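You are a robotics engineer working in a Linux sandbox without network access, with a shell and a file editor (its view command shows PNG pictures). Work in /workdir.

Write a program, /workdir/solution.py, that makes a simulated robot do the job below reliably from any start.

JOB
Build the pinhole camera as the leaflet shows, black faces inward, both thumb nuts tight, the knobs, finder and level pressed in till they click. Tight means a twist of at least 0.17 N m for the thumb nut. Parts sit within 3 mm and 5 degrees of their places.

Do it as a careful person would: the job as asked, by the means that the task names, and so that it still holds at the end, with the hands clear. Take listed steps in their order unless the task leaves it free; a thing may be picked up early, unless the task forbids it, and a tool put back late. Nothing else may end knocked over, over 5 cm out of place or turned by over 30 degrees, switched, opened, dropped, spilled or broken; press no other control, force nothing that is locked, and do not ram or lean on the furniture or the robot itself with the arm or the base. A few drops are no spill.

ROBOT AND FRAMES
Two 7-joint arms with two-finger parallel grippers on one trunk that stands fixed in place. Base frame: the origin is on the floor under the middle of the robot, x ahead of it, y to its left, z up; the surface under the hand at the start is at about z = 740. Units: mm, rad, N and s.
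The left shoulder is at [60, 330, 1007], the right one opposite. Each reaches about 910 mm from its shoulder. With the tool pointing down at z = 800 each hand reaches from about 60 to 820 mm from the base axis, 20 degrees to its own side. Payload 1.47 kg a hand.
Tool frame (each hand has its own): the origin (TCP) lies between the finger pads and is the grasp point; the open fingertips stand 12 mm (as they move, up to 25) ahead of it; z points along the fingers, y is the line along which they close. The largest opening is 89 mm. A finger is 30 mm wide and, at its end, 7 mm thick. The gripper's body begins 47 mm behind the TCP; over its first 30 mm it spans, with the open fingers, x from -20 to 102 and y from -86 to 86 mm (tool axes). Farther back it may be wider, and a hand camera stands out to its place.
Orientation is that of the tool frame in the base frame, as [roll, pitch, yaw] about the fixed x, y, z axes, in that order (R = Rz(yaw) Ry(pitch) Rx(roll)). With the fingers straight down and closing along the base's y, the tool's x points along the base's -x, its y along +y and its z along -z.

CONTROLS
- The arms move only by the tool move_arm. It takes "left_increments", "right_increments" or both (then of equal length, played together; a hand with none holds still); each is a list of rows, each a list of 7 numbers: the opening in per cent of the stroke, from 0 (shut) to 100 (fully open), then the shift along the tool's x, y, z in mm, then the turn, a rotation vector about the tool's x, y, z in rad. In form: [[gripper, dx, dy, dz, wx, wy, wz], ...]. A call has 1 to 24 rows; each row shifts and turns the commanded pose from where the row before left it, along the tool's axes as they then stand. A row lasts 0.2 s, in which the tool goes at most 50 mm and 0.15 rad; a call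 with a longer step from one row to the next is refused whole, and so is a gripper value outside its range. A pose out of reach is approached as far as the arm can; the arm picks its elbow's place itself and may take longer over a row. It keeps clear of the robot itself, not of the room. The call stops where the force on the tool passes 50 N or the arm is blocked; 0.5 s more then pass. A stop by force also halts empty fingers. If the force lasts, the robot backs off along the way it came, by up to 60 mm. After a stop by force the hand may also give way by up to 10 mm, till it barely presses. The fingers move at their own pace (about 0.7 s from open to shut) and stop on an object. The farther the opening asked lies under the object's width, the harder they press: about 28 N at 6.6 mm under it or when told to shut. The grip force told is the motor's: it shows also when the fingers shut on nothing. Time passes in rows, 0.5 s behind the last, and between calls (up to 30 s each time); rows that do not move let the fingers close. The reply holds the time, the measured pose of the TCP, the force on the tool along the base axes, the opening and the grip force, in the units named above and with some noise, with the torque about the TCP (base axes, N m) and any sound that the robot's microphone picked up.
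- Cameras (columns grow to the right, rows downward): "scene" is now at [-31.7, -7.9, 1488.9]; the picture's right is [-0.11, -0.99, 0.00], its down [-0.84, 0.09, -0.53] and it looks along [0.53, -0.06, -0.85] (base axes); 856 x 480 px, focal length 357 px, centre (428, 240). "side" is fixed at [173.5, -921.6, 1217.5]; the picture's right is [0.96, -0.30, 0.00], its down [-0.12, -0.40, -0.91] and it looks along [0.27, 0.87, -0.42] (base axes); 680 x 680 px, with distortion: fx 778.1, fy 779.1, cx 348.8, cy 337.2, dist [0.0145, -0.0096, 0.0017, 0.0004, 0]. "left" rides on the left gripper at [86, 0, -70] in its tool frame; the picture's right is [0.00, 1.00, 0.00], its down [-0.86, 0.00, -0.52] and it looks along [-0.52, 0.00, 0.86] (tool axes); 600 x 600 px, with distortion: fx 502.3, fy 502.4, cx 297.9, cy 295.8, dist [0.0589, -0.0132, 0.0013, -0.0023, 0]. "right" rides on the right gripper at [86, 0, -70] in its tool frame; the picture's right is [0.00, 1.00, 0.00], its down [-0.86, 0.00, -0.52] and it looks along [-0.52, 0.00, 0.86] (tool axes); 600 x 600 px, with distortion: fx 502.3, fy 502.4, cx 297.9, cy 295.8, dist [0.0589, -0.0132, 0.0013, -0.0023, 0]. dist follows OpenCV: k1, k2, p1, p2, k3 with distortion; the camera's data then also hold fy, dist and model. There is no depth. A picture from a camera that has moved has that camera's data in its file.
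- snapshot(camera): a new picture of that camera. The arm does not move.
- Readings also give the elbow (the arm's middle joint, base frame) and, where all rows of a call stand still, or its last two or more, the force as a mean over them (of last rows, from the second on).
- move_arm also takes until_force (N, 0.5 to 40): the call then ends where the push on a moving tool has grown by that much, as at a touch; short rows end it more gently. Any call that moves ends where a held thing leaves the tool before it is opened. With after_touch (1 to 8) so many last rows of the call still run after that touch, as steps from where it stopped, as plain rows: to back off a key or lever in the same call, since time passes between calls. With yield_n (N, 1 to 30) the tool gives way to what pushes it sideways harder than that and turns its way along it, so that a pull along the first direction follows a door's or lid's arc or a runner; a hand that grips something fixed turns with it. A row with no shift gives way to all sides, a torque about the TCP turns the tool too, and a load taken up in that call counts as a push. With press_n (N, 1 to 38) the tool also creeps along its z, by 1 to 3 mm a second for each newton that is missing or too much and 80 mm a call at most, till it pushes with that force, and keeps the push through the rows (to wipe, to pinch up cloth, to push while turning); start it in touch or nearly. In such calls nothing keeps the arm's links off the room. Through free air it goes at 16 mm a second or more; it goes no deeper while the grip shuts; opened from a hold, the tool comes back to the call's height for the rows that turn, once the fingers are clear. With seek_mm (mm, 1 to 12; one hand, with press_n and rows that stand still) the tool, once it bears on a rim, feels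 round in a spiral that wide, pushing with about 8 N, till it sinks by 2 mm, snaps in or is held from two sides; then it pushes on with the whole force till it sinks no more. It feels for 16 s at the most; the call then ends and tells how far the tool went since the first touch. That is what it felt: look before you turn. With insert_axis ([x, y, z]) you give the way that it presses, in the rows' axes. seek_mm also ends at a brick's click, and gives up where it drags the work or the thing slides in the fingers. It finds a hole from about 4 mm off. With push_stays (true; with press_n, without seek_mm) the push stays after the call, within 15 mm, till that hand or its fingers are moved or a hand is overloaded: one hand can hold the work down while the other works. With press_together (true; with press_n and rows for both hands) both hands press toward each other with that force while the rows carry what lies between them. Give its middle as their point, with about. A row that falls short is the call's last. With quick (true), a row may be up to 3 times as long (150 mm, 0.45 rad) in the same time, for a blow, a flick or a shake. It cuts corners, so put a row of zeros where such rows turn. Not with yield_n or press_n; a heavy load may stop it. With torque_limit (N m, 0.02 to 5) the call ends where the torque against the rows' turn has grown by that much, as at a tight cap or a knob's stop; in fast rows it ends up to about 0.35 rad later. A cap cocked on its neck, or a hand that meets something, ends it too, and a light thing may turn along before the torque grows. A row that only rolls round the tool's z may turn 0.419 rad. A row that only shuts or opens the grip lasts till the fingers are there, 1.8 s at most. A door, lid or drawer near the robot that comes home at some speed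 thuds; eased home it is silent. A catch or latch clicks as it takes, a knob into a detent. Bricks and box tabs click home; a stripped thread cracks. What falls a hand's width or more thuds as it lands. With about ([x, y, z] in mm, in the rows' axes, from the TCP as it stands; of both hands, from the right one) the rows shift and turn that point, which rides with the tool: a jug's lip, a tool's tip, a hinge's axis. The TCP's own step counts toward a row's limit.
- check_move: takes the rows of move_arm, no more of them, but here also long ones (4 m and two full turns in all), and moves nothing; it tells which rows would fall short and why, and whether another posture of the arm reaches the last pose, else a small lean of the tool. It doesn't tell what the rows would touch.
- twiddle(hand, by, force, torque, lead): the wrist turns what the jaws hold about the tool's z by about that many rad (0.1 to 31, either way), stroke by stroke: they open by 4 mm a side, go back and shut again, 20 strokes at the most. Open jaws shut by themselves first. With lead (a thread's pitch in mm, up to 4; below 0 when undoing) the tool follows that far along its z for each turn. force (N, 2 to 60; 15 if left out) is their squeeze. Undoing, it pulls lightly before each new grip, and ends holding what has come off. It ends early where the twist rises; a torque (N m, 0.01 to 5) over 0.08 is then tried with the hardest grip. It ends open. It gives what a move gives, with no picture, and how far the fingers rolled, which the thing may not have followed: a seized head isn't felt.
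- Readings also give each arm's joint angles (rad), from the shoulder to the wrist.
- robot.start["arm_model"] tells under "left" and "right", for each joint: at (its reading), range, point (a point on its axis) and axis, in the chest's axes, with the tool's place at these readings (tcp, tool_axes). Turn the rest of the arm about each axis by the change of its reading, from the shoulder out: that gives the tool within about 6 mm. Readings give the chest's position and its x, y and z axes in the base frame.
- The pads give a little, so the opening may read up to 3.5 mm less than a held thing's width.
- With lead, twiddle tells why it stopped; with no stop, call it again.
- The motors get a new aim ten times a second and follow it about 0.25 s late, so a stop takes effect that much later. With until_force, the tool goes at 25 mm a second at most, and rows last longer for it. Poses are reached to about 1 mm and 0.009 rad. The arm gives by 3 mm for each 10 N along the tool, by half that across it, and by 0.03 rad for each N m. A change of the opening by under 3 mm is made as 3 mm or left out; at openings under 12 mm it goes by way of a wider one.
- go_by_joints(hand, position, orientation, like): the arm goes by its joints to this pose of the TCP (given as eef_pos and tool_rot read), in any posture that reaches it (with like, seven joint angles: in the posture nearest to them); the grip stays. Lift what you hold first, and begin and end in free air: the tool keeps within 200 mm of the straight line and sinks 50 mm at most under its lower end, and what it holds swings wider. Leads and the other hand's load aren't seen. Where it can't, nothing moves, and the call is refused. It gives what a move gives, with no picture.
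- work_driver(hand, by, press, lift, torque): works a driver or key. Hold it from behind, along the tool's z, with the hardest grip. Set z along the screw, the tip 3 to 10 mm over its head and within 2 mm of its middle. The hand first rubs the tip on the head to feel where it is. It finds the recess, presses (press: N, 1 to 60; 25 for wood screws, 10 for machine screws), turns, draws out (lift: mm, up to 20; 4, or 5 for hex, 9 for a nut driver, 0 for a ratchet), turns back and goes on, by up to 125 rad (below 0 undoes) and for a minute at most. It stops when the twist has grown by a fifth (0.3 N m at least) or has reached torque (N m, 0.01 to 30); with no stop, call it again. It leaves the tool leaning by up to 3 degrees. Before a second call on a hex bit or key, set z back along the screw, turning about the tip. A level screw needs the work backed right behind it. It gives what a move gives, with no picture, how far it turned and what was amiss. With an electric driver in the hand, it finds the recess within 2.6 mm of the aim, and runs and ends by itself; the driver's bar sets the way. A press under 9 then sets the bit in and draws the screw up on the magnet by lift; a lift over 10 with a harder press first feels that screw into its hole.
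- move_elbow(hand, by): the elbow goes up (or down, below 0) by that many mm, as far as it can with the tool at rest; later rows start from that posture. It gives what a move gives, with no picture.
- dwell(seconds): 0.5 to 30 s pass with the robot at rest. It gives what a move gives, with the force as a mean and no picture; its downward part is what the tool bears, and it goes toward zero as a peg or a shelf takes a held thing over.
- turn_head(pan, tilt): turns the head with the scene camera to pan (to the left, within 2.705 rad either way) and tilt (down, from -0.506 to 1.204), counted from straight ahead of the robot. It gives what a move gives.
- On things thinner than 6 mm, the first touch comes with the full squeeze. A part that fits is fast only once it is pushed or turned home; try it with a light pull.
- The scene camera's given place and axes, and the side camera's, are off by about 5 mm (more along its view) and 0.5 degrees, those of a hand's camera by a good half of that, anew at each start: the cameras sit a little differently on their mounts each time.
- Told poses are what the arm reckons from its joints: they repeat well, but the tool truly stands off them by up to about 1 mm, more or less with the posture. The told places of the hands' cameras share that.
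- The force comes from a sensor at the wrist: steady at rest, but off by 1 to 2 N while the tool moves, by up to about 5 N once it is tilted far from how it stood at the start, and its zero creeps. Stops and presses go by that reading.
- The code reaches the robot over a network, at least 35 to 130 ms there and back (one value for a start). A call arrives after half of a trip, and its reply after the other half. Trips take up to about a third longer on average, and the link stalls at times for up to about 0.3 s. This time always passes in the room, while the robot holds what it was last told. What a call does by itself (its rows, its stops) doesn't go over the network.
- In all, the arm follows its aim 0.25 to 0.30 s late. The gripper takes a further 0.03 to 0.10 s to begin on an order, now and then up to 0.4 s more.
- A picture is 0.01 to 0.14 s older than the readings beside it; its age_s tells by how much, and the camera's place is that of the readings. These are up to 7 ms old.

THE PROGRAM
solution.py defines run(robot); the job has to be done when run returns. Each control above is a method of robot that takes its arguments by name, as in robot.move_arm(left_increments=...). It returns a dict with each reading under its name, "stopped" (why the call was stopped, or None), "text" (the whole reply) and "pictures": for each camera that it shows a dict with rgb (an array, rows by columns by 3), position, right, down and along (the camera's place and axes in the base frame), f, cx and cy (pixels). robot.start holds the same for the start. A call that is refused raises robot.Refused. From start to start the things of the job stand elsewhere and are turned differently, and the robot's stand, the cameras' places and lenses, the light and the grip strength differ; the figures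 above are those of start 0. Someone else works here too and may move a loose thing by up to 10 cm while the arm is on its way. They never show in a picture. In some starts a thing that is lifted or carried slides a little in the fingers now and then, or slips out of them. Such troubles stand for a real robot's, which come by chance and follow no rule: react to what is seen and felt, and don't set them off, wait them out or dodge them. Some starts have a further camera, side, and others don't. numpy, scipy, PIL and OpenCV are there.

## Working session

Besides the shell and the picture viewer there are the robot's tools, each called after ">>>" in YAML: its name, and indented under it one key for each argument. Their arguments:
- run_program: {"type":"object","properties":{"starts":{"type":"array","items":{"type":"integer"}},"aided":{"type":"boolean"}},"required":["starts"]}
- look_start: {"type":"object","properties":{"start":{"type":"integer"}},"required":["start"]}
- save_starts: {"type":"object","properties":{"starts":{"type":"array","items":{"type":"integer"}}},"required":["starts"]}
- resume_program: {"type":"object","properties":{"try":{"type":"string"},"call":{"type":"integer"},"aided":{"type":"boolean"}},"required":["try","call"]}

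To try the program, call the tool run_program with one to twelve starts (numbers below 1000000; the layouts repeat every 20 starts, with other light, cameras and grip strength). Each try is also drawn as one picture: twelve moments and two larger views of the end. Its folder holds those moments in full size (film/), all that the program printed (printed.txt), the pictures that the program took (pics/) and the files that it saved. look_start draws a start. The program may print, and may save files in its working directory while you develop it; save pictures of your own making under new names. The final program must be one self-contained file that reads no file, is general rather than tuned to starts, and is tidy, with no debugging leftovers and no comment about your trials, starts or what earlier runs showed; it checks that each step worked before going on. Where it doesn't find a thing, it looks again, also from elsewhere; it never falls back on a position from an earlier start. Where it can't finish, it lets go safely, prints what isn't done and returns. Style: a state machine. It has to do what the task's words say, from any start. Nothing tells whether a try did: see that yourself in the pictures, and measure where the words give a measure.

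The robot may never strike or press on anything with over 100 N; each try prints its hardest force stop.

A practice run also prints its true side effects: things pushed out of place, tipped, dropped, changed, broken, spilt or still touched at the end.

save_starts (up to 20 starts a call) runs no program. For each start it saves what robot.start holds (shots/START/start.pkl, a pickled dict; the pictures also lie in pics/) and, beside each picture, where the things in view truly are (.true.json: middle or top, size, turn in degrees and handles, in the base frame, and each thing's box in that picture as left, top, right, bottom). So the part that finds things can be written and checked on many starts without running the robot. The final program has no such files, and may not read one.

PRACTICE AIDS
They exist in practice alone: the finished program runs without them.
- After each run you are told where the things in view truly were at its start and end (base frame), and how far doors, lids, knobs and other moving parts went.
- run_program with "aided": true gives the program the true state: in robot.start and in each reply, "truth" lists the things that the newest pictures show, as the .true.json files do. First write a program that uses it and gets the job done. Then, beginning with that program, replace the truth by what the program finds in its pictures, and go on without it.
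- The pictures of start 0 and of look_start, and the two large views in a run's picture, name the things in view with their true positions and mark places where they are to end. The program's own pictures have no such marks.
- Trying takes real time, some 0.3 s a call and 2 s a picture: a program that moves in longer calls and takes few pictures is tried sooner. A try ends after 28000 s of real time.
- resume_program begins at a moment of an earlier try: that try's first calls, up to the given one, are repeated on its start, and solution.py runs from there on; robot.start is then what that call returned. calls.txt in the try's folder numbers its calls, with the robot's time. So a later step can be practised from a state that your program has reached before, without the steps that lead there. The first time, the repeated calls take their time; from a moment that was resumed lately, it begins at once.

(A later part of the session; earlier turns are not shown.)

```bash
cd /workdir/dev; cat p05_find.py p06_arm.py
```

```text
# ---------------------------------------------------------------- finding things by colour

#COLOURS
LEVELS, STRAY, VOID = 64, 0.4, -1


def hues(linear, mat):
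    """Log ratios of red and blue to green, and log brightness, all against the mat's colour."""
    logs = np.log(linear / mat + 0.05)
    return np.stack([logs[..., 0] - logs[..., 1], logs[..., 2] - logs[..., 1], logs[..., 1]], -1)


def mat_colour(rgb):
    pixels = LINEAR[rgb[::4, ::4]].reshape(-1, 3)
    r, g, b = pixels.T
    green = (g > 1.25 * r) & (g > 1.05 * b) & (g > 0.02)
    return np.median(pixels[green], 0) if green.sum() > 200 else np.array([0.10, 0.17, 0.11])


class Reading:
    """A view read by its colours, against a backdrop of the table and the things already known."""

    def __init__(self, view, table=None, solids=()):
        self.view = view
        r, g, b = (view.rgb.astype(np.int32) * LEVELS >> 8).transpose(2, 0, 1)
        cells = (r * LEVELS + g) * LEVELS + b
        present = np.bincount(cells.ravel(), minlength=LEVELS ** 3) > 0
        self.cells = (np.cumsum(present) - 1).astype(np.uint16)[cells]
        colours = (np.column_stack(np.unravel_index(np.flatnonzero(present), (LEVELS,) * 3)) + 0.5) / LEVELS
        features = hues(colours ** 2.2, mat_colour(view.rgb))[:, None]
        self.odds = np.zeros((len(colours), len(PAINT)), np.float32)
        for name, blobs in COLOURS.items():
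            share, middle, spread = np.hsplit(np.array(blobs), (1, 4))
            density = np.exp(-0.5 * (((features - middle) / spread) ** 2).sum(2)) / spread.prod(1)
            self.odds[:, PAINT[name]] = density @ share[:, 0] / STRAY
        rows, columns = np.mgrid[0:view.size[1]:2, 0:view.size[0]:2]
        self.rays = view.rays(np.stack([columns, rows], -1)).astype(np.float32)
        self.depth = (TABLE - view.eye[2]) / np.minimum(self.rays[..., 2], -1e-3)
        self.ground = (view.eye[:2] + self.rays[..., :2] * self.depth[..., None]).astype(np.float32)
        self.paint = np.zeros(self.depth.shape, np.int8)
        for shape, T in view.blinds:
            self.cover(shape, T, VOID)
        if table is not None:
            self.keep_to(table)
        for shape, T in solids:
            self.cover(shape, T)

    def keep_to(self, table):
        self.paint[(self.paint == PAINT["mat"]) & (margin_in(table, self.ground) < 0)] = VOID

    def cover(self, shape, T, paint=None, grow=0.0):
        """Adds a solid to the backdrop."""
        corners = apply(T, list(itertools.product(*zip(shape.lo - grow, shape.hi + grow))))
        pixels = np.clip(self.view.project(corners) / 2, -4, 1e4)
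        (u0, v0), (u1, v1) = np.maximum(pixels.min(0) - 3, 0).astype(int), pixels.max(0).astype(int) + 5
        for top in range(v0, min(v1, len(self.rays)), 40):
            window = np.s_[top:min(top + 40, v1), u0:u1]
            rays = self.rays[window]
            if rays.size:
                far, paints = shape.cast(apply(inv(T), self.view.eye), rays.reshape(-1, 3) @ T[:3, :3], grow)
                far, paints = far.reshape(rays.shape[:2]), paints.reshape(rays.shape[:2])
                nearer = far < self.depth[window]
                self.depth[window][nearer] = far[nearer]
                self.paint[window][nearer] = paints[nearer] if paint is None else paint

    def _gain(self, cells, paint, behind):
        own, other = self.odds[cells, paint], self.odds[cells, behind]
        return (own - other - 0.5) / (own + other + 1)

    def gains(self, paints):
        """At half size, how much better than the backdrop one of paints explains each pixel."""
        gain = np.max([self._gain(self.cells[::2, ::2], paint, self.paint) for paint in paints], 0)
        return np.where(self.paint == VOID, 0, gain).astype(np.float32)

    def unexplained(self):
        return (self.odds[self.cells[::2, ::2], self.paint] < 0.3) & (self.paint == PAINT["mat"])

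    def score(self, shape, poses, thin=1, swell=1.0):
        """For each pose of a shape: the gain summed over its picture, and that picture's area."""
        view = self.view
        P, N, paints = (column[::thin] for column in shape.skin)
        P = shape.middle + swell * (P - shape.middle)
        local = inv(view.T) @ poses
        C = (local[:, :3, :3] @ P.T + local[:, :3, 3:]).astype(np.float32)
        eyes = -(local[:, :3, 3:].transpose(0, 2, 1) @ local[:, :3, :3])[:, 0]
        facing = (eyes @ N.T - (N * P).sum(1)) * thin * swell ** 2
        owner, point = np.nonzero((facing > 0) & (C[:, 2] > 20))
        x, y, z = C[owner, :, point].T
        pixels = np.rint(np.stack(view.bend(x / z, y / z), -1) * view.focal + view.centre).astype(int)
        inside = view.within(pixels, 0)
        u, v = np.clip(pixels, 0, view.size - 1).T
        behind = self.paint[v // 2, u // 2]
        counts = inside & (behind != VOID) & (behind != paints[point]) & (z < self.depth[v // 2, u // 2] + 6)
        area = counts * facing[owner, point] * view.focal.prod() / z ** 3
        gain = self._gain(self.cells[v, u], paints[point], behind)
        return np.array([np.bincount(owner, weights, len(poses)) for weights in (gain * area, area)])


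def margin_in(outline, points):
    """How far inside a convex outline points lie."""
    sides = unit(np.roll(outline, -1, 0) - outline)
    inward = np.column_stack([-sides[:, 1], sides[:, 0]]).astype(np.float32)
    return (points @ inward.T - (outline * inward).sum(1).astype(np.float32)).min(-1)


def table_outline(readings):
    """The convex outline of the mat that the readings show."""
    points = []
    for reading in readings:
        mat = (reading.odds[reading.cells[::2, ::2], PAINT["mat"]] > 20) & (reading.paint != VOID)
        mat = cv2.morphologyEx(mat.astype(np.uint8), cv2.MORPH_OPEN, np.ones((5, 5), np.uint8))
        points.append(reading.ground[(mat > 0) & (np.abs(reading.ground) < 1500).all(2)])
    hull = cv2.convexHull(np.vstack(points))
    return cv2.approxPolyDP(hull, 6, True)[:, 0].astype(float)


def seeds(kind, readings, count):
    """The likeliest places for a kind's middle, by its tints."""
    found = []
    size = np.sort(kind.shape.hi - kind.shape.lo)
    level = TABLE + kind.shape.lowest(kind.rests[0]) + kind.rests[0][2] @ kind.shape.middle
    for reading in readings:
        scale = reading.view.focal[0] / 2 / np.median(reading.depth)
        sigma = max(0.8, 0.2 * math.sqrt(size[1] * size[2]) * scale)
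        small = min(1.0, 3 / sigma)
        gain = cv2.resize(np.maximum(reading.gains(kind.tints), -0.15), None, fx=small, fy=small,
                          interpolation=cv2.INTER_AREA)
        gain = cv2.GaussianBlur(gain, (0, 0), sigma * small)
        wide = int(3 * sigma * small) | 1
        rows, columns = np.nonzero((gain >= cv2.dilate(gain, np.ones((wide, wide), np.uint8))) & (gain > 0.04))
        places = reading.view.on_level((np.column_stack([columns, rows]) + 0.5) * 2 / small - 1, level)
        found += zip(gain[rows, columns], places)
    chosen = []
    for _, place in sorted(found, key=lambda item: -item[0]):
        if len(chosen) < count and all(norm(place - other) > 0.7 * size[1] for other in chosen):
            chosen.append(place)
    return chosen


def total_score(shape, poses, readings, thin=1, swell=1.0):
    return sum(reading.score(shape, np.asarray(poses), thin, swell) for reading in readings)


def nudge(shape, T, reading, span=16.0, count=17):
    """The shift across the line of sight that lays a shape best on its colours."""
    steps = np.linspace(-span, span, count)
    grid = np.array(list(itertools.product(steps, steps))) @ reading.view.T[:3, :2].T
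    return grid[reading.score(shape, np.array([pose(d) @ T for d in grid]))[0].argmax()]


def search(kind, readings, place, floor, keep):
    """The poses at rest about a place that explain the colours best, each with its oddness."""
    shape, turns, states, odd = kind.shape, [], [], []
    for number, rest in enumerate(kind.rests):
        on_end = abs(rest[2, 2]) > 0.99
        count = 1 if kind.spin == 0 and on_end else 16
        for k in range(count // 2 if kind.spin == 2 and on_end else count):
            turns.append(pose((0, 0, shape.lowest(rest) + rest[2] @ shape.middle), rest) @ pose(-shape.middle))
            states.append((place[0], place[1], 2 * math.pi * k / count))
            odd.append(number >= kind.usual)
    turns, states, odd = np.array(turns), np.array(states), np.array(odd)

    def poses(states, turns):
        T = np.tile(np.eye(4), states.shape[:-1] + (1, 1))
        T[..., 0, 0] = T[..., 1, 1] = np.cos(states[..., 2])
        T[..., 1, 0], T[..., 0, 1] = np.sin(states[..., 2]), -np.sin(states[..., 2])
        T[..., :2, 3], T[..., 2, 3] = states[..., :2], floor(states[..., :2])
        return T @ turns

    moves = np.vstack([np.zeros(3), np.eye(3), -np.eye(3)]) * (0.22 * shape.radius, 0.22 * shape.radius, 0.25)
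    for sweep in range(14):
        axes = poses(states, np.eye(4))[:, :3, :3]
        trials = states[:, None] + 0.79 ** sweep * moves @ axes.transpose(0, 2, 1)
        gain = total_score(shape, poses(trials, turns[:, None]).reshape(-1, 4, 4), readings,
                           5 if sweep < 4 else 3 if sweep < 9 else 1)[0].reshape(len(states), -1)
        states, gain = trials[np.arange(len(states)), gain.argmax(1)], gain.max(1)
        chosen = []
        for k in np.argsort(0.15 * odd * np.abs(gain) - gain):
            twins = [j for j in chosen if abs(wrap(states[k, 2] - states[j, 2])) < 0.15]
            if not any((turns[k] == turns[j]).all() for j in twins):
                chosen.append(k)
        chosen = chosen[:max(keep, int(len(states) * 0.75))]
        states, turns, odd = states[chosen], turns[chosen], odd[chosen]
    return list(zip(poses(states, turns), odd))[:keep]


class Find:
    """A pose for a kind, refined on the edges, with how well the pictures bear it out."""

    def __init__(self, kind, T, readings, others=(), odd=False):
        shape, views = kind.shape, [reading.view for reading in readings]
        lean = kind.leans if abs(T[2, 2]) < 0.99 else 0.004
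        loose = max(3.0, 0.05 * shape.radius)
        self.kind, self.odd = kind, odd
        self.T, self.support, self.samples = fit(
            shape, T, views, (loose, loose, 0.02 + 4 * lean, lean, lean, 2 * loose / shape.radius),
            others=near_to(others, shape, T), reaches=COARSE if loose > 4 else COARSE[1:])
        self.middle = apply(self.T, shape.middle)
        self.gain, self.area = total_score(shape, [self.T], readings)[:, 0]
        gain, area = total_score(shape, [self.T], readings, swell=1.35)[:, 0]
        self.purity = self.gain / max(self.area, 30)
        self.halo = (gain - self.gain) / max(area - self.area, 30)
        self.merit = self.purity + self.support - 0.6 * max(self.halo + 0.4, 0)


def near_to(solids, shape, T, within=90.0):
    middle = apply(T, shape.middle)
    return [(other, U) for other, U in solids
            if other.distance(apply(inv(U), middle)[None])[0] < shape.radius + within]


def best_of(finds):
    """Of several readings of one thing, that which explains most."""
    most = max(find.area for find in finds) + 1
    return max(finds, key=lambda find: find.gain / most + 1.5 * find.support - 0.1 * find.odd)


def told_apart(first, second, view, others):
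    """Of two finds that look much alike, that whose own edges, which the other lacks, are seen."""
    if abs(first.merit - second.merit) > 0.15:
        return best_of([first, second])
    tracks = [Track(view, find.kind.shape, find.T, others, 3) for find in (first, second)]
    if not all(len(track.P) for track in tracks):
        return first
    shares = []
    for find, track, other in zip((first, second), tracks, tracks[::-1]):
        own = np.linalg.norm(track.pixels[:, None] - other.pixels, axis=2).min(1) > 5
        shares.append((track.match(find.T, 1.5)[2][own] - 0.3).sum())
    note("told apart", shares)  #D
    return second if shares[1] > shares[0] else first


def clutter_in(reading):
    """Round stand-ins for the large things in a picture that nothing known explains."""
    cell, corner = 4.0, np.array([0.0, -1000.0])
    rows, columns = np.mgrid[0:300, 0:500]
    ground = np.dstack([corner[0] + cell * rows, corner[1] + cell * columns, np.full(rows.shape, TABLE)])
    seen = cv2.remap(reading.unexplained().astype(np.uint8),
                     (reading.view.project(ground) / 2).astype(np.float32), None, cv2.INTER_NEAREST)
    large = cv2.morphologyEx(seen, cv2.MORPH_OPEN, cv2.getStructuringElement(cv2.MORPH_ELLIPSE, (11, 11)))
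    for outline in cv2.findContours(large, cv2.RETR_EXTERNAL, cv2.CHAIN_APPROX_SIMPLE)[0]:
        (column, row), radius = cv2.minEnclosingCircle(outline)
        yield corner + cell * np.array([row, column]), cell * radius


# ---------------------------------------------------------------- arms

STROKE = 88.8
DOWN = np.diag([-1.0, 1.0, -1.0])


def tip_at(gap):
    """How far the fingertips stand ahead of the TCP at an opening."""
    lean = (35.465 - (STROKE - gap) / 2) / 55
    return 55 * math.sqrt(1 - lean * lean) - 30.04


@functools.lru_cache(maxsize=64)
def hand_balls(gap):
    """The hand at an opening as balls in the tool frame: middles and radii."""
    balls = []
    for back, side in itertools.product((0, 2.5, 5, 8, 12, 16, 21, 27, 34, 42), BOTH):
        wide = min(16.0, 12 + 0.8 * back)
        thick = float(np.interp(back, (0, 12, 20, 45), (7, 8.5, 15, 26)))
        rim = [(x, y) for x in np.linspace(-wide, wide, 9) for y in (0, thick)]
        rim += [(k * wide, y * thick) for k in BOTH for y in (0.33, 0.67)]
        balls += [(x, side * (gap / 2 + y), tip_at(gap) - back, 0) for x, y in rim]
    balls += [(0, y * (gap / 2 + 24), -66, 20) for y in np.linspace(-1, 1, 7)]
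    balls += [(0, k * (gap / 2 + 22), tip_at(gap) - 58, 18) for k in BOTH]
    balls += [(84, k * 10, -70, 22) for k in BOTH] + [(0, k * 20, -105, 42) for k in BOTH]
    balls += [(55, 0, -100, 24), (0, 0, -150, 46), (0, 0, -200, 50), (0, 0, -245, 55)]
    balls = np.array(balls)
    return balls[:, :3], balls[:, 3]


@functools.lru_cache(maxsize=64)
def finger_shape(gap):
    """What the fingers hide from the hand's own camera."""
    tip = tip_at(gap) + 1.2
    layers = ((0, 14, 8.5), (14, 40, 17), (40, 70, 42))
    return Shape([box(35, (k * (gap / 2 - 1.6), k * (gap / 2 + thick)), (tip - far, tip - near), "black")
                  for k in BOTH for near, far, thick in layers], step=50)


def between(A, B, count):
    """Poses at even steps from A, which is left out, to B."""
    swing = rotvec(A[:3, :3].T @ B[:3, :3])
    return [pose(A[:3, 3] + t * (B[:3, 3] - A[:3, 3]), A[:3, :3] @ rot(t * swing))
            for t in np.arange(1, count + 1) / count]


def raised(T, by):
    return shift(z=by) @ T


class Chain:
    """An arm's kinematics, from the robot's own model of its joints."""

    def __init__(self, model, chest):
        self.at, self.limits = np.array(model["at"]), np.array(model["range"])
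        self.points = apply(chest, model["point"])
        self.axes = unit(np.array(model["axis"]) @ chest[:3, :3].T)
        self.tool = chest @ pose(model["tcp"], Rotation.from_matrix(
            np.array(model["tool_axes"]).T).as_matrix())
        self.skews = np.array([cross(axis, np.eye(3)).T for axis in self.axes])

    def forward(self, Q):
        """For rows of joint angles: the tool's poses, and each joint's point and axis."""
        T = np.tile(np.eye(4), (len(Q), 1, 1))
        step, points, axes = T.copy(), [], []
        for point, axis, K, angle in zip(self.points, self.axes, self.skews, (Q - self.at).T):
            points.append(T[:, :3, :3] @ point + T[:, :3, 3])
            axes.append(T[:, :3, :3] @ axis)
            angle = angle[:, None, None]
            step[:, :3, :3] = np.eye(3) + np.sin(angle) * K + (1 - np.cos(angle)) * (K @ K)
            step[:, :3, 3] = point - step[:, :3, :3] @ point
            T = T @ step
        return T @ self.tool, np.stack(points, 1), np.stack(axes, 1)

    def room(self, Q):
        return np.minimum(Q - self.limits[:, 0], self.limits[:, 1] - Q)

    def solve(self, goals, seed):
        """Joint angles for each goal and how awkward they are (inf where it isn't reached)."""
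        goals = np.asarray(goals)
        Q = np.tile(seed, (len(goals), 1))
        for _ in range(24):
            T, points, axes = self.forward(Q)
            z = T[:, :3, 2]
            miss = np.hstack([(goals[:, :3, 3] - T[:, :3, 3]) / 300, goals[:, :3, 2] - z])
            ease = np.clip(self.room(Q) / 0.3, 0.15, 1)
            J = ease[..., None] * np.concatenate([cross(axes, T[:, None, :3, 3] - points) / 300,
                                                  cross(axes, z[:, None])], 2)
            step = ease * (J @ np.linalg.solve(J.transpose(0, 2, 1) @ J + 5e-4 * np.eye(6),
                                               miss[..., None]))[..., 0]
            step /= np.maximum(np.abs(step).max(1, keepdims=True) / 0.25, 1)
            Q = np.clip(Q + step, self.limits[:, 0] + 0.03, self.limits[:, 1] - 0.03)
        T, _, axes = self.forward(Q)
        x, goal_x = T[:, :3, 0], goals[:, :3, 0]
        Q[:, 6] = wrap(Q[:, 6] + np.arctan2((cross(x, goal_x) * axes[:, 6]).sum(1), (x * goal_x).sum(1)))
        room = self.room(Q)
        elbow = np.linalg.norm(points[:, 5] - points[:, 0], axis=1)
        strain = (6 * np.maximum(0.5 - room[:, 6], 0) + 6 * np.maximum(0.45 - Q[:, 5], 0)
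                  + 0.05 * np.maximum(elbow - 615, 0) + 2 * np.maximum(np.abs(Q[:, 4]) - 1.3, 0))
        reached = (np.abs(miss).max(1) < 2e-3) & (room[:, 6] > 0.08)
        return Q, np.where(reached, strain, np.inf)

    def forearm(self, q):
        """Balls along the wrist and the forearm."""
        points = self.forward(q[None])[1][0]
        share = np.linspace(0, 0.8, 5)[:, None]
        return points[5] + share * (points[3] - points[5]), np.full(5, 58.0)


class Arm:
    """One arm with its hand and camera.

    T is the measured pose and aim the commanded one. mount is the camera's pose in the tool frame;
    load is the shape in the fingers with its pose in that frame.
    """

    def __init__(self, rig, hand):
        start = rig.robot.start
        self.rig, self.hand, self.side = rig, hand, 1 if hand == "left" else -1
        chest = pose(start["chest position"], np.array(start["chest axes"]).T)
        self.chain = Chain(start["arm_model"][hand], chest)
        self.read(start)
        self.aim, self.grip, self.load, self.parked = self.T, 100.0, None, False
        self.mount = inv(self.T) @ View(start["pictures"][hand]).T

    def read(self, reply):
        def reading(name):
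            return np.array(reply[f"{self.hand}_{name}"], float)

        self.T = pose(reading("eef_pos"), Rotation.from_euler("xyz", reading("tool_rot")).as_matrix())
        self.q, self.force = reading("joint angles"), reading("ft_force")
        self.gap = float(reading("finger_gap"))

    def rows(self, path, stride, swing):
        rows, here = [], self.aim
        for goal in path:
            far, angle = apart(here, goal)
            for T in between(here, goal, math.ceil(max(far / stride, angle / swing) - 1e-4)):
                step, here = inv(here) @ T, T
                rows.append([self.grip, *step[:3, 3].tolist(), *rotvec(step).tolist()])
        return rows

    def call(self, name, **arguments):
        """Runs a control that leaves the commanded pose about where the tool ends."""
        reply, self.parked = self.rig.call(name, **arguments), False
        turned = apart(self.aim, self.T)[1] > 0.015
        self.aim = self.T if turned else pose(self.T[:3, 3], self.aim[:3, :3])
        return reply

    def play(self, rows, **options):
        return self.call("move_arm", **{self.hand + "_increments": rows}, **options)

    def follow(self, path, stride=46.0, swing=0.145, rest=0, **options):
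        """Moves through the poses of path; tells whether it came to the end unstopped."""
        still = [[self.grip] + [0.0] * 6]
        rows = self.rows(path, stride, swing) + still * rest or still
        calls = math.ceil(len(rows) / 24)
        for part in np.array_split(np.array(rows), calls):
            if self.play(part.tolist(), **options)["stopped"]:
                return False
        far, angle = apart(path[-1], self.T)
        if far < 2.5 and angle < 0.02:
            self.aim = path[-1]
        return far < 6 and angle < 0.05

    def reaches(self, path):
        """Asks the robot whether the arm can follow a path from where it is."""
        rows = self.rows(path, 1e3, 2.0) or [[self.grip] + [0.0] * 6]
        try:
            reply = self.rig.robot.check_move(**{self.hand + "_increments": rows})
        except self.rig.robot.Refused:
            return False
        return not any("fall short" in key for key in reply)

    def settle(self, goal, point=(0, 0, 0), within=0.55):
        """Brings the tool to goal, most exactly at a point that is given in the tool frame."""
        for _ in range(4):
            miss = apply(goal, point) - apply(self.T, point)
            swing = rotvec(goal[:3, :3] @ self.T[:3, :3].T)
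            swing = np.where(np.abs(swing) > 0.0058, swing, 0)
            if np.abs(miss).max() < within and not swing.any():
                return
            R = rot(swing)
            miss -= (R - np.eye(3)) @ self.T[:3, :3] @ point
            aim = pose(self.aim[:3, 3] + np.round(miss), R @ self.aim[:3, :3])
            self.follow([aim], stride=10, swing=0.05, rest=1)

    def set_gap(self, gap):
        aim, self.grip = self.aim, min(100.0, max(0.0, 100 * gap / STROKE))
        self.play([[self.grip] + [0.0] * 6])
        self.aim = aim

    def viewpoint(self, target, far, heading, lean=0.0):
        """The tool's pose for the camera to see target. The camera stands out from the hand toward
        heading; with no lean it looks straight down, and with a lean it looks back at the hand's side."""
        camera = pose(target) @ turn(z=heading - QUARTER) @ turn(x=math.pi - lean) @ shift(z=-far)
        return camera @ inv(self.mount)

    def look(self):
        view = View(self.rig.robot.snapshot(camera=self.hand)["pictures"][self.hand])
        view.T, view.tool = self.T @ self.mount, self.T
        view.blinds = [(finger_shape(round(self.gap)), view.tool)]
        return view

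    def balls(self):
        """The hand, as it is about to be opened, and its load as balls in the tool frame."""
        points, radii = hand_balls(round(max(self.gap, self.grip * STROKE / 100)))
        few = (radii > 0) | (np.arange(len(radii)) % 3 == 0)
        held = apply(self.load[1], self.load[0].points[::4]) if self.load else np.zeros((0, 3))
        return np.vstack([points[few], held]), np.concatenate([radii[few], np.zeros(len(held))])


class Rig:
    """The robot, with the newest readings of both arms and what the microphone heard."""

    def __init__(self, robot):
        self.robot, self.heard = robot, ""
        self.arms = [Arm(self, hand) for hand in HANDS]

    def call(self, name, **arguments):
        reply = getattr(self.robot, name)(**arguments)
        for arm in self.arms:
            arm.read(reply)
        self.heard += reply["text"]
        return reply
```

```bash
cd /workdir/dev; cat p07_route.py p08_bench.py p09_plan.py
```

```text
# ---------------------------------------------------------------- free space

class Obstacles:
    """Solids (shape, pose), with a box about each for a quick first test."""

    def __init__(self, solids):
        self.solids = list(solids)
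        self.middles = np.array([apply(T, shape.middle) for shape, T in self.solids]).reshape(-1, 3)
        self.halves = np.array([np.abs(T[:3, :3]) @ (shape.hi - shape.middle)
                                for shape, T in self.solids]).reshape(-1, 3)

    def room(self, points, radii, enough=20.0):
        """The least room between balls and the solids, counted up to enough."""
        lo, hi = (points - radii[:, None]).min(0) - enough, (points + radii[:, None]).max(0) + enough
        least = enough
        for k in np.flatnonzero(((self.middles + self.halves > lo) & (self.middles - self.halves < hi)).all(1)):
            shape, T = self.solids[k]
            local = (points - T[:3, 3]) @ T[:3, :3]
            x, y, z = (np.abs(local - shape.middle) - (shape.hi - shape.middle)).T
            near = np.maximum(np.maximum(x, y), z) - radii < least
            if near.any():
                least = min(least, float((shape.distance(local[near]) - radii[near]).min()))
        return least


def swept(poses, points, radii):
    """Balls of the tool frame at each of the poses."""
    return np.vstack([apply(T, points) for T in poses]), np.tile(radii, len(poses))


def is_free(poses, balls, obstacles, margin=14.0):
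    points, radii = swept(poses, *balls)
    return (points[:, 2] - radii).min() >= TABLE + margin and obstacles.room(points, radii, margin) >= margin


def cleared(T, balls, obstacles):
    """A pose raised till the hand is well clear of everything."""
    for lift in range(0, 250, 10):
        if is_free([raised(T, lift)], balls, obstacles, 15.0):
            return raised(T, lift)
    return raised(T, 150)


def swing(chain, start, q0, goal):
    """Poses from start to goal that turn the tool as the joints can, and the joints' last angles."""
    Q, strain = chain.solve([goal], q0)
    if not np.isfinite(strain[0]):
        return [], q0
    count = int(max(apart(start, goal)[0] / 70, np.abs(Q[0] - q0).max() / 0.35)) + 1
    shares = np.arange(1, count)[:, None] / count
    turns = chain.forward(q0 + shares * (Q[0] - q0))[0][:, :3, :3]
    places = start[:3, 3] + shares * (goal - start)[:3, 3]
    return [start] + [pose(p, R) for p, R in zip(places, turns)] + [goal], Q[0]


def routes(arm, goal, obstacles):
    """Paths up, across and down to goal that keep clear of obstacles, the lowest first."""
    balls = arm.balls()
    start, end = (cleared(T, balls, obstacles) for T in (arm.aim, goal))
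    straight = swing(arm.chain, start, arm.q, end)[0]
    arch = np.sin(np.linspace(0, math.pi, len(straight)))
    for pull, lift in sorted(itertools.product((0, 120), range(0, 300, 20)), key=sum) if straight else ():
        level = min(start[2, 3], end[2, 3]) + lift
        path = [shift(-pull * share, 0, max(level - T[2, 3], 0)) @ T for share, T in zip(arch, straight)]
        if is_free(path[:1] + [T for A, B in zip(path, path[1:]) for T in between(A, B, 3)], balls, obstacles):
            yield path + [goal]


# ---------------------------------------------------------------- what is on the table

LOOSE = ("front panel", "end block", "film roll", "finder", "level", "thumb nut", "knob")
SMALL = ("finder", "level", "thumb nut", "knob")
FOUND = 0.65


def level(T):
    """A pose set flat on the table."""
    return pose((T[0, 3], T[1, 3], TABLE), rot((0, 0, yaw_of(T))))


def loaded(holder):
    """A holder together with the parts that are always in it."""
    parts = [(KINDS[name].shape, slot) for name, slot in SLOTS[holder.name] if name not in LOOSE]
    return Kind(holder.name, joined([(holder.shape, np.eye(4))] + parts), "pine")


@functools.lru_cache(maxsize=8)
def assembled(steps, with_base=True):
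    """The parts of some steps on their seats, as one shape in the base's frame."""
    parts = [(KINDS[STEPS[step][0]].shape, STEPS[step][1]) for step in steps]
    return joined([(KINDS["base"].shape, np.eye(4))] * with_base + parts)


def spun_like(kind, T, model):
    """A round part's pose T, spun about its axis to be most like another."""
    if kind.spin:
        return T
    x = T[:3, :3].T @ model[:3, 0]
    return T @ turn(z=math.atan2(x[1], x[0]))


class Thing:
    def __init__(self, kind, T):
        self.kind, self.T, self.slotted = kind, T, False

    @property
    def solid(self):
        return self.kind.shape, self.T

    @property
    def middle(self):
        return apply(self.T, self.kind.shape.middle)


class Bench:
    """The table, the loose things on it and the camera as far as it is built."""

    def __init__(self):
        self.table, self.things, self.clutter, self.built = None, [], [], []

    @property
    def base(self):
        return self.named("base")[0]

    def build(self, step):
        """Notes that a step is done: from now on its part belongs to the base."""
        self.built.append(step)
        self.base.kind = Kind("base", assembled(tuple(self.built)), "walnut black pine")

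    def named(self, *names):
        return [thing for thing in self.things if thing.kind.name in names]

    def solids(self, *without):
        return [thing.solid for thing in self.things if thing not in without] + self.clutter

    def floor(self, places):
        """The height of the table or holder at places (x, y)."""
        z = np.full(np.shape(places)[:-1], TABLE)
        for holder in self.named(*SLOTS):
            top = holder.kind.shape.hi
            z = z + top[2] * (np.abs((places - holder.T[:2, 3]) @ holder.T[:2, :2]) < top[:2]).all(-1)
        return z

    def read(self, view, *without):
        return Reading(view, self.table, self.solids(*without))

    def finds(self, kind, readings, places, keep=3, without=()):
        """What is found of a kind at places, the best first."""
        found = []
        for place in places:
            near = [r for r in readings if r.view.within(r.view.project(place), -kind.shape.radius)]
            if near:
                found.append(best_of([Find(kind, T, near, self.solids(*without), odd=odd)
                                      for T, odd in search(kind, near, place, self.floor, keep)]))
        distinct = []
        for find in sorted(found, key=lambda find: -find.merit):
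            room = np.sort(kind.shape.hi - kind.shape.lo)[1] * 0.7
            if find.merit > FOUND and all(norm(find.middle - other.middle) > room for other in distinct):
                distinct.append(find)
        return distinct

    def add(self, kind, T, readings):
        self.things.append(Thing(kind, T))
        for reading in readings:
            reading.cover(kind.shape, T, grow=1.0)
        return self.things[-1]

    def missing(self, name):
        wanted = sum(part == name for step, (part, _) in enumerate(STEPS) if step not in self.built)
        return (wanted if KINDS[name].jaws else 1) - len(self.named(name))

    def seek(self, name, readings):
        """Adds the things of a kind that aren't known yet, as far as the readings show them."""
        kind, count = KINDS[name], self.missing(name)
        if count > 0:
            sought = loaded(kind) if name in SLOTS else kind
            for find in self.finds(sought, readings, seeds(kind, readings, count + 3))[:count]:
                thing = self.add(kind, find.T, readings)
                if name in SLOTS:
                    self.unpack(thing, readings)

    def refind(self, thing, views, thorough):
        """Finds a known thing again in close views: as it was, turned about, or somewhere else."""
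        kind, others = thing.kind, self.solids(thing)
        readings = [self.read(view, thing) for view in views]
        nudged = pose(nudge(kind.shape, thing.T, readings[-1], 8, 9)) @ thing.T
        nudged = pose(views[-1].on_level(views[-1].project(apply(nudged, kind.shape.middle)), thing.middle[2])
                      - thing.middle) @ thing.T
        finds = [Find(kind, T, readings, others, odd=T is nudged) for T in (thing.T, nudged)]
        if thorough and not thing.slotted:
            finds += self.finds(kind, readings, [apply(nudged, kind.shape.middle)], 8, (thing,))
        best = best_of(finds)
        if thorough and kind.spin == 1:
            about = pose(best.middle) @ turn(z=math.pi) @ pose(-best.middle)
            best = told_apart(best, Find(kind, about @ best.T, readings, others), views[-1], others)
        if best.merit < FOUND and best.support < 0.6:
            places = [place for place in seeds(kind, readings, 4) if norm(place - thing.middle) < 140]
            best = next(iter(self.finds(kind, readings, places, 6, (thing,))), None)
        return best

    def unpack(self, holder, readings):
        """Adds the parts in a holder's slots."""
        slots = [(KINDS[name], slot) for name, slot in SLOTS[holder.kind.name]]
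        holder.T = max((level(holder.T), level(holder.T) @ turn(z=math.pi)), key=lambda T: sum(
            total_score(kind.shape, [T @ slot], readings)[0, 0] for kind, slot in slots))
        for kind, slot in slots:
            find = Find(kind, holder.T @ slot, readings, [holder.solid])
            if kind.name not in LOOSE or find.purity > -0.3 and find.support > 0.45:
                self.add(kind, holder.T @ slot, readings).slotted = True

    def survey(self, views, head, names):
        """Reads pictures from above, and one from the head, for the kinds named."""
        readings = [Reading(view) for view in views + [head]]
        if self.table is None:
            self.table = table_outline(readings)
        for reading in readings:
            reading.keep_to(self.table)
            for shape, T in self.solids():
                reading.cover(shape, T, grow=1.0)
        close = readings[:-1]
        for name in names:
            if name == SMALL[0] and not self.clutter:
                self.mark_clutter(readings)
            known = len(self.things)
            self.seek(name, readings if name == "leaflet" else close)
            for thing in self.things[known:]:
                readings[-1].cover(*thing.solid, grow=10.0)

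    def mark_clutter(self, readings):
        for reading in readings:
            for place, radius in clutter_in(reading):
                if all(shape.distance(apply(inv(T), (*place, TABLE + 5))[None])[0] > 25
                       for shape, T in self.solids()):
                    shape = Shape([cyl(2 * min(radius, 60), (0, 100), "print")], step=30)
                    self.clutter.append((shape, shift(*place, TABLE)))
        for reading, solid in itertools.product(readings, self.clutter):
            reading.cover(*solid, VOID)


# ---------------------------------------------------------------- planning a pick and a place

BACK_OFF, ROOMY, STEEPEST = 45.0, 5.0, math.radians(62)


class Grasp:
    """The tool's pose G in a part's frame when the jaws are shut on its width. The grasps of a
    family differ only by a shift."""

    def __init__(self, G, width, cost, family):
        self.G, self.width, self.cost, self.family = G, width, cost, family


@functools.lru_cache(maxsize=None)
def grasps(kind):
    found, tried, itself = [], set(), Obstacles([(kind.shape, np.eye(4))])
    for jaw in kind.jaws:
        y, u = np.eye(3)[jaw.axis], np.eye(3)[1 - jaw.axis]
        faces = np.array([a * u + z * UP for u0, u1, z0, z1 in jaw.faces
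                          for a in np.arange(u0 + 0.5, u1) for z in np.arange(z0 + 0.5, z1)])
        points, radii = hand_balls(round(jaw.width + 4))
        reach, angles = tip_at(jaw.width), np.radians(range(-150 if kind.spin == 1 else 0, 151, 15))
        for (a, height), angle, depth in itertools.product(jaw.aims, angles, (2, 4, 6.5, 9, 12, 16, 21)):
            z = math.sin(angle) * u - math.cos(angle) * UP
            G = pose(a * u + height * UP + (depth - reach) * z, np.column_stack([cross(y, z), y, z]))
            cell = (jaw, angle, *np.round(G[:3, 3] / 1.5))
            if cell in tried:
                continue
            tried.add(cell)
            local = apply(inv(G), faces)
            back = reach - local[:, 2]
            held = local[(back > 0.5) & (back < 34) & (np.abs(local[:, 0]) < np.minimum(14, 11 + 0.8 * back))]
            span = math.sqrt(held.var(0).sum()) if len(held) > 8 else 0.0
            if span > 1.6 and itself.room(apply(G, points), radii, 1.0) > 0.6:
                lever = norm(cross(kind.shape.middle - G[:3, 3], z))
                deep = reach - held[:, 2].min()
                cost = jaw.cost + 4 / min(span, 6) + 8 / deep + 0.02 * (lever + deep + max(deep - 20, 0))
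                found += [Grasp(G @ turn(z=roll), jaw.width, cost, (jaw.axis, angle, roll))
                          for roll in (0, math.pi)]
    return found


def tilts(tools):
    return np.arccos(np.clip(-tools[..., 2, 2], -1, 1))


def room_for(poses, gap, obstacles, enough=ROOMY):
    """The least room that the hand has at poses."""
    points, radii = swept(poses, *hand_balls(round(gap)))
    floor = (points[:, 2] - radii).min() - TABLE
    return floor if floor < 0 else min(3 * floor - 1.5, obstacles.room(points, radii, enough))


def backed(tool, *distances):
    return [tool @ shift(z=-distance) for distance in distances]


class Site:
    """Where a part is taken or let go: its pose, the tool's, the opening, and how much too high."""

    def __init__(self, part, tool, gap, early):
        self.part, self.tool, self.gap, self.early = part, tool, gap, early


def opening(tool, width, obstacles):
    """Ways to come at a part: the opening, no height, and the cost of the tightness."""
    shut = room_for([tool], width, obstacles)
    for spare, cost in ((16, 0.0), (10, 0.4), (6, 1.2)):
        gap = min(max(width + spare, 13), STROKE)
        room = shut if shut < 1 else min(shut, room_for(backed(tool, 0, 12, 26, BACK_OFF), gap, obstacles))
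        if room >= 1:
            yield gap, 0.0, cost + 2.5 * (1 / room - 1 / ROOMY)


def letting_go(tool, width, obstacles, fall):
    """Ways to let a part go: the opening, the height over its seat, and their cost."""
    gap = max(width + 6, 13)
    for early in np.linspace(0, fall, 1 + math.ceil(fall / 2)):
        high = raised(tool, early)
        room = room_for([high], width, obstacles)
        if room >= 0.9:
            room = min(room, room_for([raised(high, 12), raised(high, 30)], width, obstacles),
                       room_for(backed(high, 0, 12, 30), gap, obstacles))
        if room >= 0.9:
            yield gap, early, 0.15 * early + 2 * (1 / room - 1 / ROOMY)
            if room > 2.5:
                return


class Sites:
    """The poses that a part has, or may get if a fall is given, and how the arms can serve them."""

    def __init__(self, poses, solids, fall=None, costs=0.0, steepest=STEEPEST):
        self.poses, self.obstacles, self.fall, self.costs = np.array(poses), Obstacles(solids), fall, costs
        self.steepest, self.strains, self.ways = steepest, {}, {}

    def leaning(self, grasp):
        tools = self.poses @ grasp.G
        askew = np.abs(tools[:, 2, 1])
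        fair = (tilts(tools) < self.steepest) & (askew < 0.3)
        return np.where(fair, 2.5 * tilts(tools) ** 2 + 6 * askew + self.costs, np.inf)

    def strain(self, arm, grasp):
        """For each pose, how awkward the arm stands; the same for all grasps of a family."""
        if (arm, grasp.family) not in self.strains:
            self.strains[arm, grasp.family] = costs = self.leaning(grasp)
            fair = np.flatnonzero(np.isfinite(costs))
            tools = self.poses[fair] @ grasp.G
            Q, strain = arm.chain.solve(np.concatenate([tools, raised(tools, 90)]), arm.q)
            for k, q, cost in zip(fair, Q, strain.reshape(2, -1).max(0)):
                free = np.isfinite(cost) and self.obstacles.room(*arm.chain.forearm(q)) > 10
                costs[k] += cost + 0.1 * abs(q[6] - arm.q[6]) if free else np.inf
        return self.strains[arm, grasp.family]

    def way(self, grasp, k):
        if (grasp, k) not in self.ways:
            tool = self.poses[k] @ grasp.G
            ways = (opening(tool, grasp.width, self.obstacles) if self.fall is None
                    else letting_go(tool, grasp.width, self.obstacles, self.fall))
            self.ways[grasp, k] = min(((cost, Site(self.poses[k], tool, gap, early)) for gap, early, cost in ways),
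                                      key=lambda way: way[0], default=(np.inf, None))
        return self.ways[grasp, k]

    def best(self, arm, grasp):
        """The cheapest site for an arm and a grasp, after its cost."""
        strain, best = self.strain(arm, grasp), (np.inf, None)
        for k in np.argsort(strain):
            if strain[k] >= best[0] - 0.1:
                break
            cost, site = self.way(grasp, k)
            best = (cost + strain[k], site) if cost + strain[k] < best[0] else best
        return best


class Plan:
    def __init__(self, arm, grasp, pick, place, cost):
        self.arm, self.grasp, self.pick, self.place, self.cost = arm, grasp, pick, place, cost


def plans(kind, picks, places, arms):
    """Ways to take a part from one of picks to one of places, the cheapest first.

    arms maps each arm to the cost of using it.
    """
    bounds = [(grasp.cost + extra + picks.strain(arm, grasp).min() + places.strain(arm, grasp).min(), arm, grasp)
              for grasp in grasps(kind) if np.isfinite(picks.leaning(grasp).min() + places.leaning(grasp).min())
              for arm, extra in arms.items()]
    waiting = []
    for bound, arm, grasp in sorted(bounds, key=lambda item: item[0]) + [(np.inf, None, None)]:
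        waiting.sort(key=lambda plan: plan.cost)
        while waiting and waiting[0].cost < bound + 0.3:
            yield waiting.pop(0)
        if not np.isfinite(bound):
            return
        first, pick = picks.best(arm, grasp)
        second, place = places.best(arm, grasp) if pick else (np.inf, None)
        if place:
            waiting.append(Plan(arm, grasp, pick, place, grasp.cost + arms[arm] + first + second))


def squared(kind, T):
    """A round part's pose spun about its axis so that its y is level."""
    if kind.spin or abs(T[2, 2]) > 0.995:
        return T
    return T @ turn(z=math.atan2(T[2, 1], T[2, 0]))


def alike(kind, T):
    return [squared(kind, T) @ likeness for likeness in kind.likenesses()]




def stages(thing, bench):
    """Free places on the table where a part may be put down to be taken anew."""
    kind, solids = thing.kind, bench.solids(thing)
    places = np.array([(x, y, TABLE + 10) for x, y in grid(range(280, 700, 20), range(-460, 461, 20))])
    room = np.min([shape.distance(apply(inv(T), places)) for shape, T in solids]
                  + [margin_in(bench.table, places[:, :2])], 0) - kind.shape.radius
    worth = np.minimum(room, 50) - 0.08 * np.linalg.norm((places[:, :2] - (470, 0)) * (1.5, 0.6), axis=1)
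    spots = []
    for k in np.argsort(-worth):
        if len(spots) < 3 and all(norm(places[k] - places[j]) > 90 for j in spots):
            spots.append(k)
    obstacles, poses, costs = Obstacles(solids), [], []
    for k, rest, yaw in itertools.product(spots, kind.stands, np.arange(12) * math.pi / 6):
        spins = (0, math.pi) if kind.spin != 1 and abs(rest[2, 2]) < 0.5 else (0,)
        for R in (rot(yaw * UP) @ rest @ rot(spin * UP) for spin in spins):
            T = pose((*(places[k] - R @ kind.shape.middle)[:2], TABLE + kind.shape.lowest(R)), R)
            points = apply(T, kind.shape.points[::3])
            if obstacles.room(points, np.zeros(len(points))) > 12:
                poses.append(T)
                costs.append(0.03 * (worth.max() - worth[k]))
    return Sites(np.reshape(poses, (-1, 4, 4)), solids, 1.0, np.array(costs))
```

```bash
cd /workdir/dev; cat p10_cell.py dbg.py build.py
```

```text
# ---------------------------------------------------------------- moving and looking

class Trouble(Exception):
    """Something did not go as it should."""


@functools.lru_cache(maxsize=None)
def blanket(height):
    """A layer over the whole table that stands for things whose places aren't known."""
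    return Shape([box(1000, 1600, (0, height), "print")], step=500), shift(500, 0, TABLE)


class Cell:
    """The robot at its bench."""

    def __init__(self, robot):
        self.robot, self.rig, self.bench = robot, Rig(robot), Bench()
        self.arms, self.surveyed = self.rig.arms, False

    def obstacles(self, height=75):
        return Obstacles(self.bench.solids() + [blanket(height if self.surveyed else 105)])

    def make_room(self, arm):
        for other in self.arms:
            if other is not arm and not other.parked:
                self.park(other)

    def move(self, arm, goal):
        """Moves an arm to goal, over whatever is in the way; tells whether there was a route."""
        for path in itertools.islice(routes(arm, goal, self.obstacles()), 0, 9, 2):
            if len(path) < 24 and arm.reaches(path):
                if not arm.follow(path, rest=1):
                    raise Trouble(f"the {arm.hand} arm was stopped on its way")
                return True
        note("no route", arm.hand, goal[:3, 3])  #D
        return False

    def travel(self, arm, goal):
        self.make_room(arm)
        return self.move(arm, goal)

    def park(self, arm):
        """Takes an arm up and aside, where its camera sees its half of the table."""
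        for heading in (0, 0.8, -0.8):
            if self.move(arm, arm.viewpoint((480, arm.side * 390, TABLE), 540, heading)):
                break
        arm.parked = True

    def head_view(self):
        return View(self.robot.snapshot(camera="scene")["pictures"]["scene"])

    def view_of(self, arm, target, far, leans=(0.3, 0.54, 0.1), heading=None, without=()):
        """A picture of a point from a pose that the arm gets to easily, or None."""
        outward = math.atan2(target[1] - arm.side * 330, target[0] - 60)
        choices = grid((far, far + 60, far + 140), np.arange(-5, 7) * math.pi / 6, leans)
        tools = np.array([arm.viewpoint(target, *choice) for choice in choices])
        Q, costs = arm.chain.solve(tools, arm.q)
        for k, (distance, bearing, lean) in enumerate(choices):
            costs[k] += (distance - far) / 30 + 0.4 * leans.index(lean) + (
                0.3 * abs(Q[k, 6] - arm.q[6]) if heading is None else 2 * abs(wrap(bearing - outward - heading)))
        obstacles, balls, tries = self.obstacles(40), arm.balls(), 0
        for k in np.argsort(costs)[:np.isfinite(costs).sum()]:
            eye = (tools[k] @ arm.mount)[:3, 3]
            hidden = any(shape.cast(apply(inv(T), eye), (target - eye)[None] @ T[:3, :3], 4.0)[0][0] < 0.9
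                         for shape, T in self.bench.solids(*without))
            if not hidden and is_free([tools[k]], balls, obstacles):
                if self.travel(arm, tools[k]):
                    return arm.look()
                tries += 1
                if tries == 4:
                    break
        return None

    def calibrate(self, arm):
        """Measures how an arm's camera sits, from views of the base, and finds the base exactly."""
        base = self.bench.base
        target = base.T[:3, 3] + 35 * UP
        arm.grip = 0.0  #D
        views = [self.view_of(arm, target, far, (lean,), heading, (base,)) for heading, lean, far in
                 ((0, 0.1, 260), (1.9, 0.54, 240), (0, 0.7, 240), (-1.9, 0.54, 240))]
        views = [view for view in views if view]
        readings, results = [Reading(view) for view in views], []
        for T in (base.T, base.T @ turn(z=math.pi)) if len(views) > 1 else ():
            for _ in range(2):
                for view in views:
                    view.T = view.tool @ arm.mount
                offsets = [-nudge(base.kind.shape, level(T), reading) for reading in readings]
                mount, T, share = calibrate(base.kind.shape, level(T), views, arm.mount, offsets)
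            results.append((share, mount, T))
        share, mount, T = max(results, key=lambda result: result[0], default=(0, None, None))
        note("calibrate", arm.hand, len(views), [r[0] for r in results])  #D
        if share < 0.62:
            raise Trouble("the base can't be made out")
        for view in views: view.T, view.blinds = mount, []  #D
        tips = Shape([box(30, 14, (tip_at(0) - 14, tip_at(0)), "black")], step=1)  #D
        note("fingers", arm.gap, fit(tips, np.eye(4), views, (1, 2, 1, 0, 0, 0), reaches=COARSE)[0][:3, 3], mount[:3, 3], T[:3, 3])  #D
        arm.grip = 100.0  #D
        arm.mount, base.T = mount, level(T)

    def locate_base(self, view, others=()):
        """Fits the camera, as far as it is built, to a view; tells whether it was seen."""
        base = self.bench.base
        shape, others = base.kind.shape, list(others) + self.bench.solids(base)
        freedom = (3, 3, 0.02, 0.0002, 0.0002, 0.03)
        T, share, _ = fit(shape, base.T, [view], freedom, others=near_to(others, shape, base.T), reaches=COARSE[1:])
        note("base", (T - base.T)[:3, 3], wrap(yaw_of(T) - yaw_of(base.T)) * 57.3, share)  #D
        if share < 0.5:
            reading = Reading(view, self.bench.table, others)
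            finds = self.bench.finds(base.kind, [reading], seeds(base.kind, [reading], 3) + [base.middle], 3, (base,))
            if not finds or finds[0].support < max(share, 0.5):
                return False
            T = min((finds[0].T, finds[0].T @ turn(z=math.pi)), key=lambda T: apart(T, base.T)[1])
            T = fit(shape, level(T), [view], freedom, others=others)[0]
            note("base moved", (T - base.T)[:3, 3], finds[0].support)  #D
        base.T = level(T)
        return True

    def locate_host(self, view, names, others):
        """The base's frame as the built parts named have it, which may sit a little off."""
        bench = self.bench
        if not names:
            return bench.base.T
        host = assembled(tuple(step for step in bench.built if STEPS[step][0] in names), False)
        rest = assembled(tuple(step for step in bench.built if STEPS[step][0] not in names))
        T, share, _ = fit(host, bench.base.T, [view], (0.4, 0.4, 0.02, 0.0002, 0.0002, 0.004), bench.base.T[:3, :3],
                          others=[(rest, bench.base.T), *others])
        note("host", (inv(bench.base.T) @ T)[:3, 3], wrap(yaw_of(T) - yaw_of(bench.base.T)) * 57.3, share)  #D
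        return level(T)

    def measure_load(self, arm, view, loose=False):
        """Fits the part in the fingers to a view, allowing that it has slid; returns the support."""
        shape, H = arm.load
        axes, about, others = view.tool[:3, :3], apply(view.tool, (0, 0, 12)), [self.bench.base.solid]
        T, share, count = fit(shape, view.tool @ H, [view], (0.6, 0.1, 0.05, 0.002, 0.003, 0.002), axes, about, others)
        D = inv(view.tool) @ T @ inv(H)  #D
        note("load", D[:3, 3], rotvec(D) * 57.3, share, count)  #D
        if loose:
            slid, better, _ = max(
                (fit(shape, raised(view.tool @ H, -drop), [view], (2, 0.1, 2, 0.002, 0.04, 0.002), axes, about, others,
                     COARSE[1:]) for drop in (0, 3, 7)), key=lambda result: result[1])
            D = inv(view.tool) @ slid @ inv(H)  #D
            note("loose", D[:3, 3], rotvec(D) * 57.3, better)  #D
            if better > share + 0.07:
                T, share = slid, better
        arm.load = shape, inv(view.tool) @ T
        return share


# ---- development only
import pickle, time, os, traceback, re
_LOG=open('log.txt','a'); _N=[0,0,0.0]; _T0=time.time()
def _f(a):
    if isinstance(a,(float,np.floating)): return f'{a:.2f}'
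    if isinstance(a,np.ndarray): return '['+' '.join(f'{x:.1f}' for x in a.ravel())+']'
    if isinstance(a,(list,tuple)): return '('+' '.join(map(_f,a))+')'
    return str(a)
def note(*a):
    if a[0]=='==': a=a+(f'call {_N[0]} t {_N[2]:.0f} real {time.time()-_T0:.0f}',)
    print(*map(_f,a),file=_LOG,flush=True)
def show(tag,view,items,thing=None):
    if thing is not None:
        f=items; items=[(f.kind.shape,f.T)] if f else [thing.solid]
        note(tag,thing.kind.name,*(('moved',f.middle-thing.middle,apart(f.T,thing.T)[1]*57.3,'zz',f.T[2,2],'merit',f.merit,f.purity,f.support,f.halo) if f else ('NOT FOUND',)))
    _N[1]+=1
    d=dict(view.__dict__,_tones=None,blinds=[],rgb=cv2.imencode('.webp',view.rgb[...,::-1],[cv2.IMWRITE_WEBP_QUALITY,95])[1])
    d['gap']=view.blinds[0][0].boxes[3,0,1]*2+3.2 if view.blinds else 0
    pickle.dump((d,[((sh.solids,sh.discs,sh.lines,sh.step),T) for sh,T in items]),open(f'v{_N[1]:03d}_{tag}.pkl','wb'))
    note('pic',f'v{_N[1]:03d}_{tag}')
class _Proxy:
    def __init__(self,r): self.r=r; self.start=r.start; self.Refused=r.Refused
    def __getattr__(self,name):
        f=getattr(self.r,name)
        def g(**k):
            _N[0]+=1
            r=f(**k)
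            if 'time' in r: _N[2]=r['time']
            if r.get('stopped'): note('STOPPED',name,r['stopped'])
            for key in r:
                if 'sound' in key or 'hear' in key: note('SOUND',key,r[key])
            x={k:r[k] for k in r if not re.search("eef_pos|tool_rot|ft_force|mean force|moment|finger_gap|gripper_force|joint|elbow|chest|head pan|^time|^text|^pictures|^stopped|heard|truth",k)}
            if x and name not in("snapshot","check_move") and (name!="move_arm" or "press_n" in k or "torque_limit" in k): note("TEXT",x)
            return r
        return g
VERBOSE=True
def checkpoint(job):
    b=job.bench
    d=dict(things=[(t.kind.name,t.T,t.slotted) for t in b.things],clutter=[(sh.hi[0],T) for sh,T in b.clutter],table=b.table,built=b.built,
        arms=[{k:v for k,v in a.__dict__.items() if k not in('rig','chain','load')} for a in job.arms],start=_START)
    pickle.dump(d,open(f'ck{job.step:02d}.pkl','wb')); note('CHECKPOINT step',job.step,STEPS[job.step][0],'call',_N[0])
def restore(robot,path):
    d=pickle.load(open(path,'rb')); now=robot.start; robot.start=d['start']; job=Job(robot); b=job.bench
    _START.update(d['start'])
    for n,T,s in d['things']: b.things.append(Thing(KINDS[n],T)); b.things[-1].slotted=s
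    b.clutter=[(Shape([cyl(2*r,(0,100),'print')],step=30),T) for r,T in d['clutter']]; b.table=d['table']; [b.build(s) for s in d['built']]; job.surveyed=True
    for a,x in zip(job.arms,d['arms']): a.__dict__.update(x)
    return job
_START={}
RESUME=None
def run(robot):
    robot=_Proxy(robot)
    try:
        if RESUME:
            job=restore(robot,RESUME); job.run(job.choose)
        else:
            _START.update({k:robot.start[k] for k in robot.start.keys() if k not in('pictures','truth')})
            _START['pictures']={h:{k:(np.zeros((2,2,3),np.uint8) if k=='rgb' else robot.start['pictures'][h][k]) for k in robot.start['pictures'][h].keys()} for h in HANDS}
            job=Job(robot); job.run(job.survey)
    except Exception:
        note('CRASH',traceback.format_exc()); print('CRASH')
import sys,glob,re,os
D=os.path.dirname(os.path.abspath(__file__))
s=''
for f in sorted(glob.glob(D+'/p[01][0-9]_*.py')): s=s.rstrip('\n')+('\n\n\n' if s else '')+open(f).read()
s=s.replace('#COLOURS\n',open(D+'/colours.py').read()).rstrip('\n')+'\n'
if 'final' in sys.argv: s=''.join(l for l in s.splitlines(True) if not l.rstrip().endswith('#D'))
else:
    s+=open(D+'/dbg.py').read()
    for a in sys.argv[1:]: s+='\n'+(open(D+'/'+a).read() if a.endswith('.py') else a)+'\n'
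compile(s,'s','exec'); open(D+'/../solution.py','w').write(s); print(len(s.splitlines()),'lines')
```

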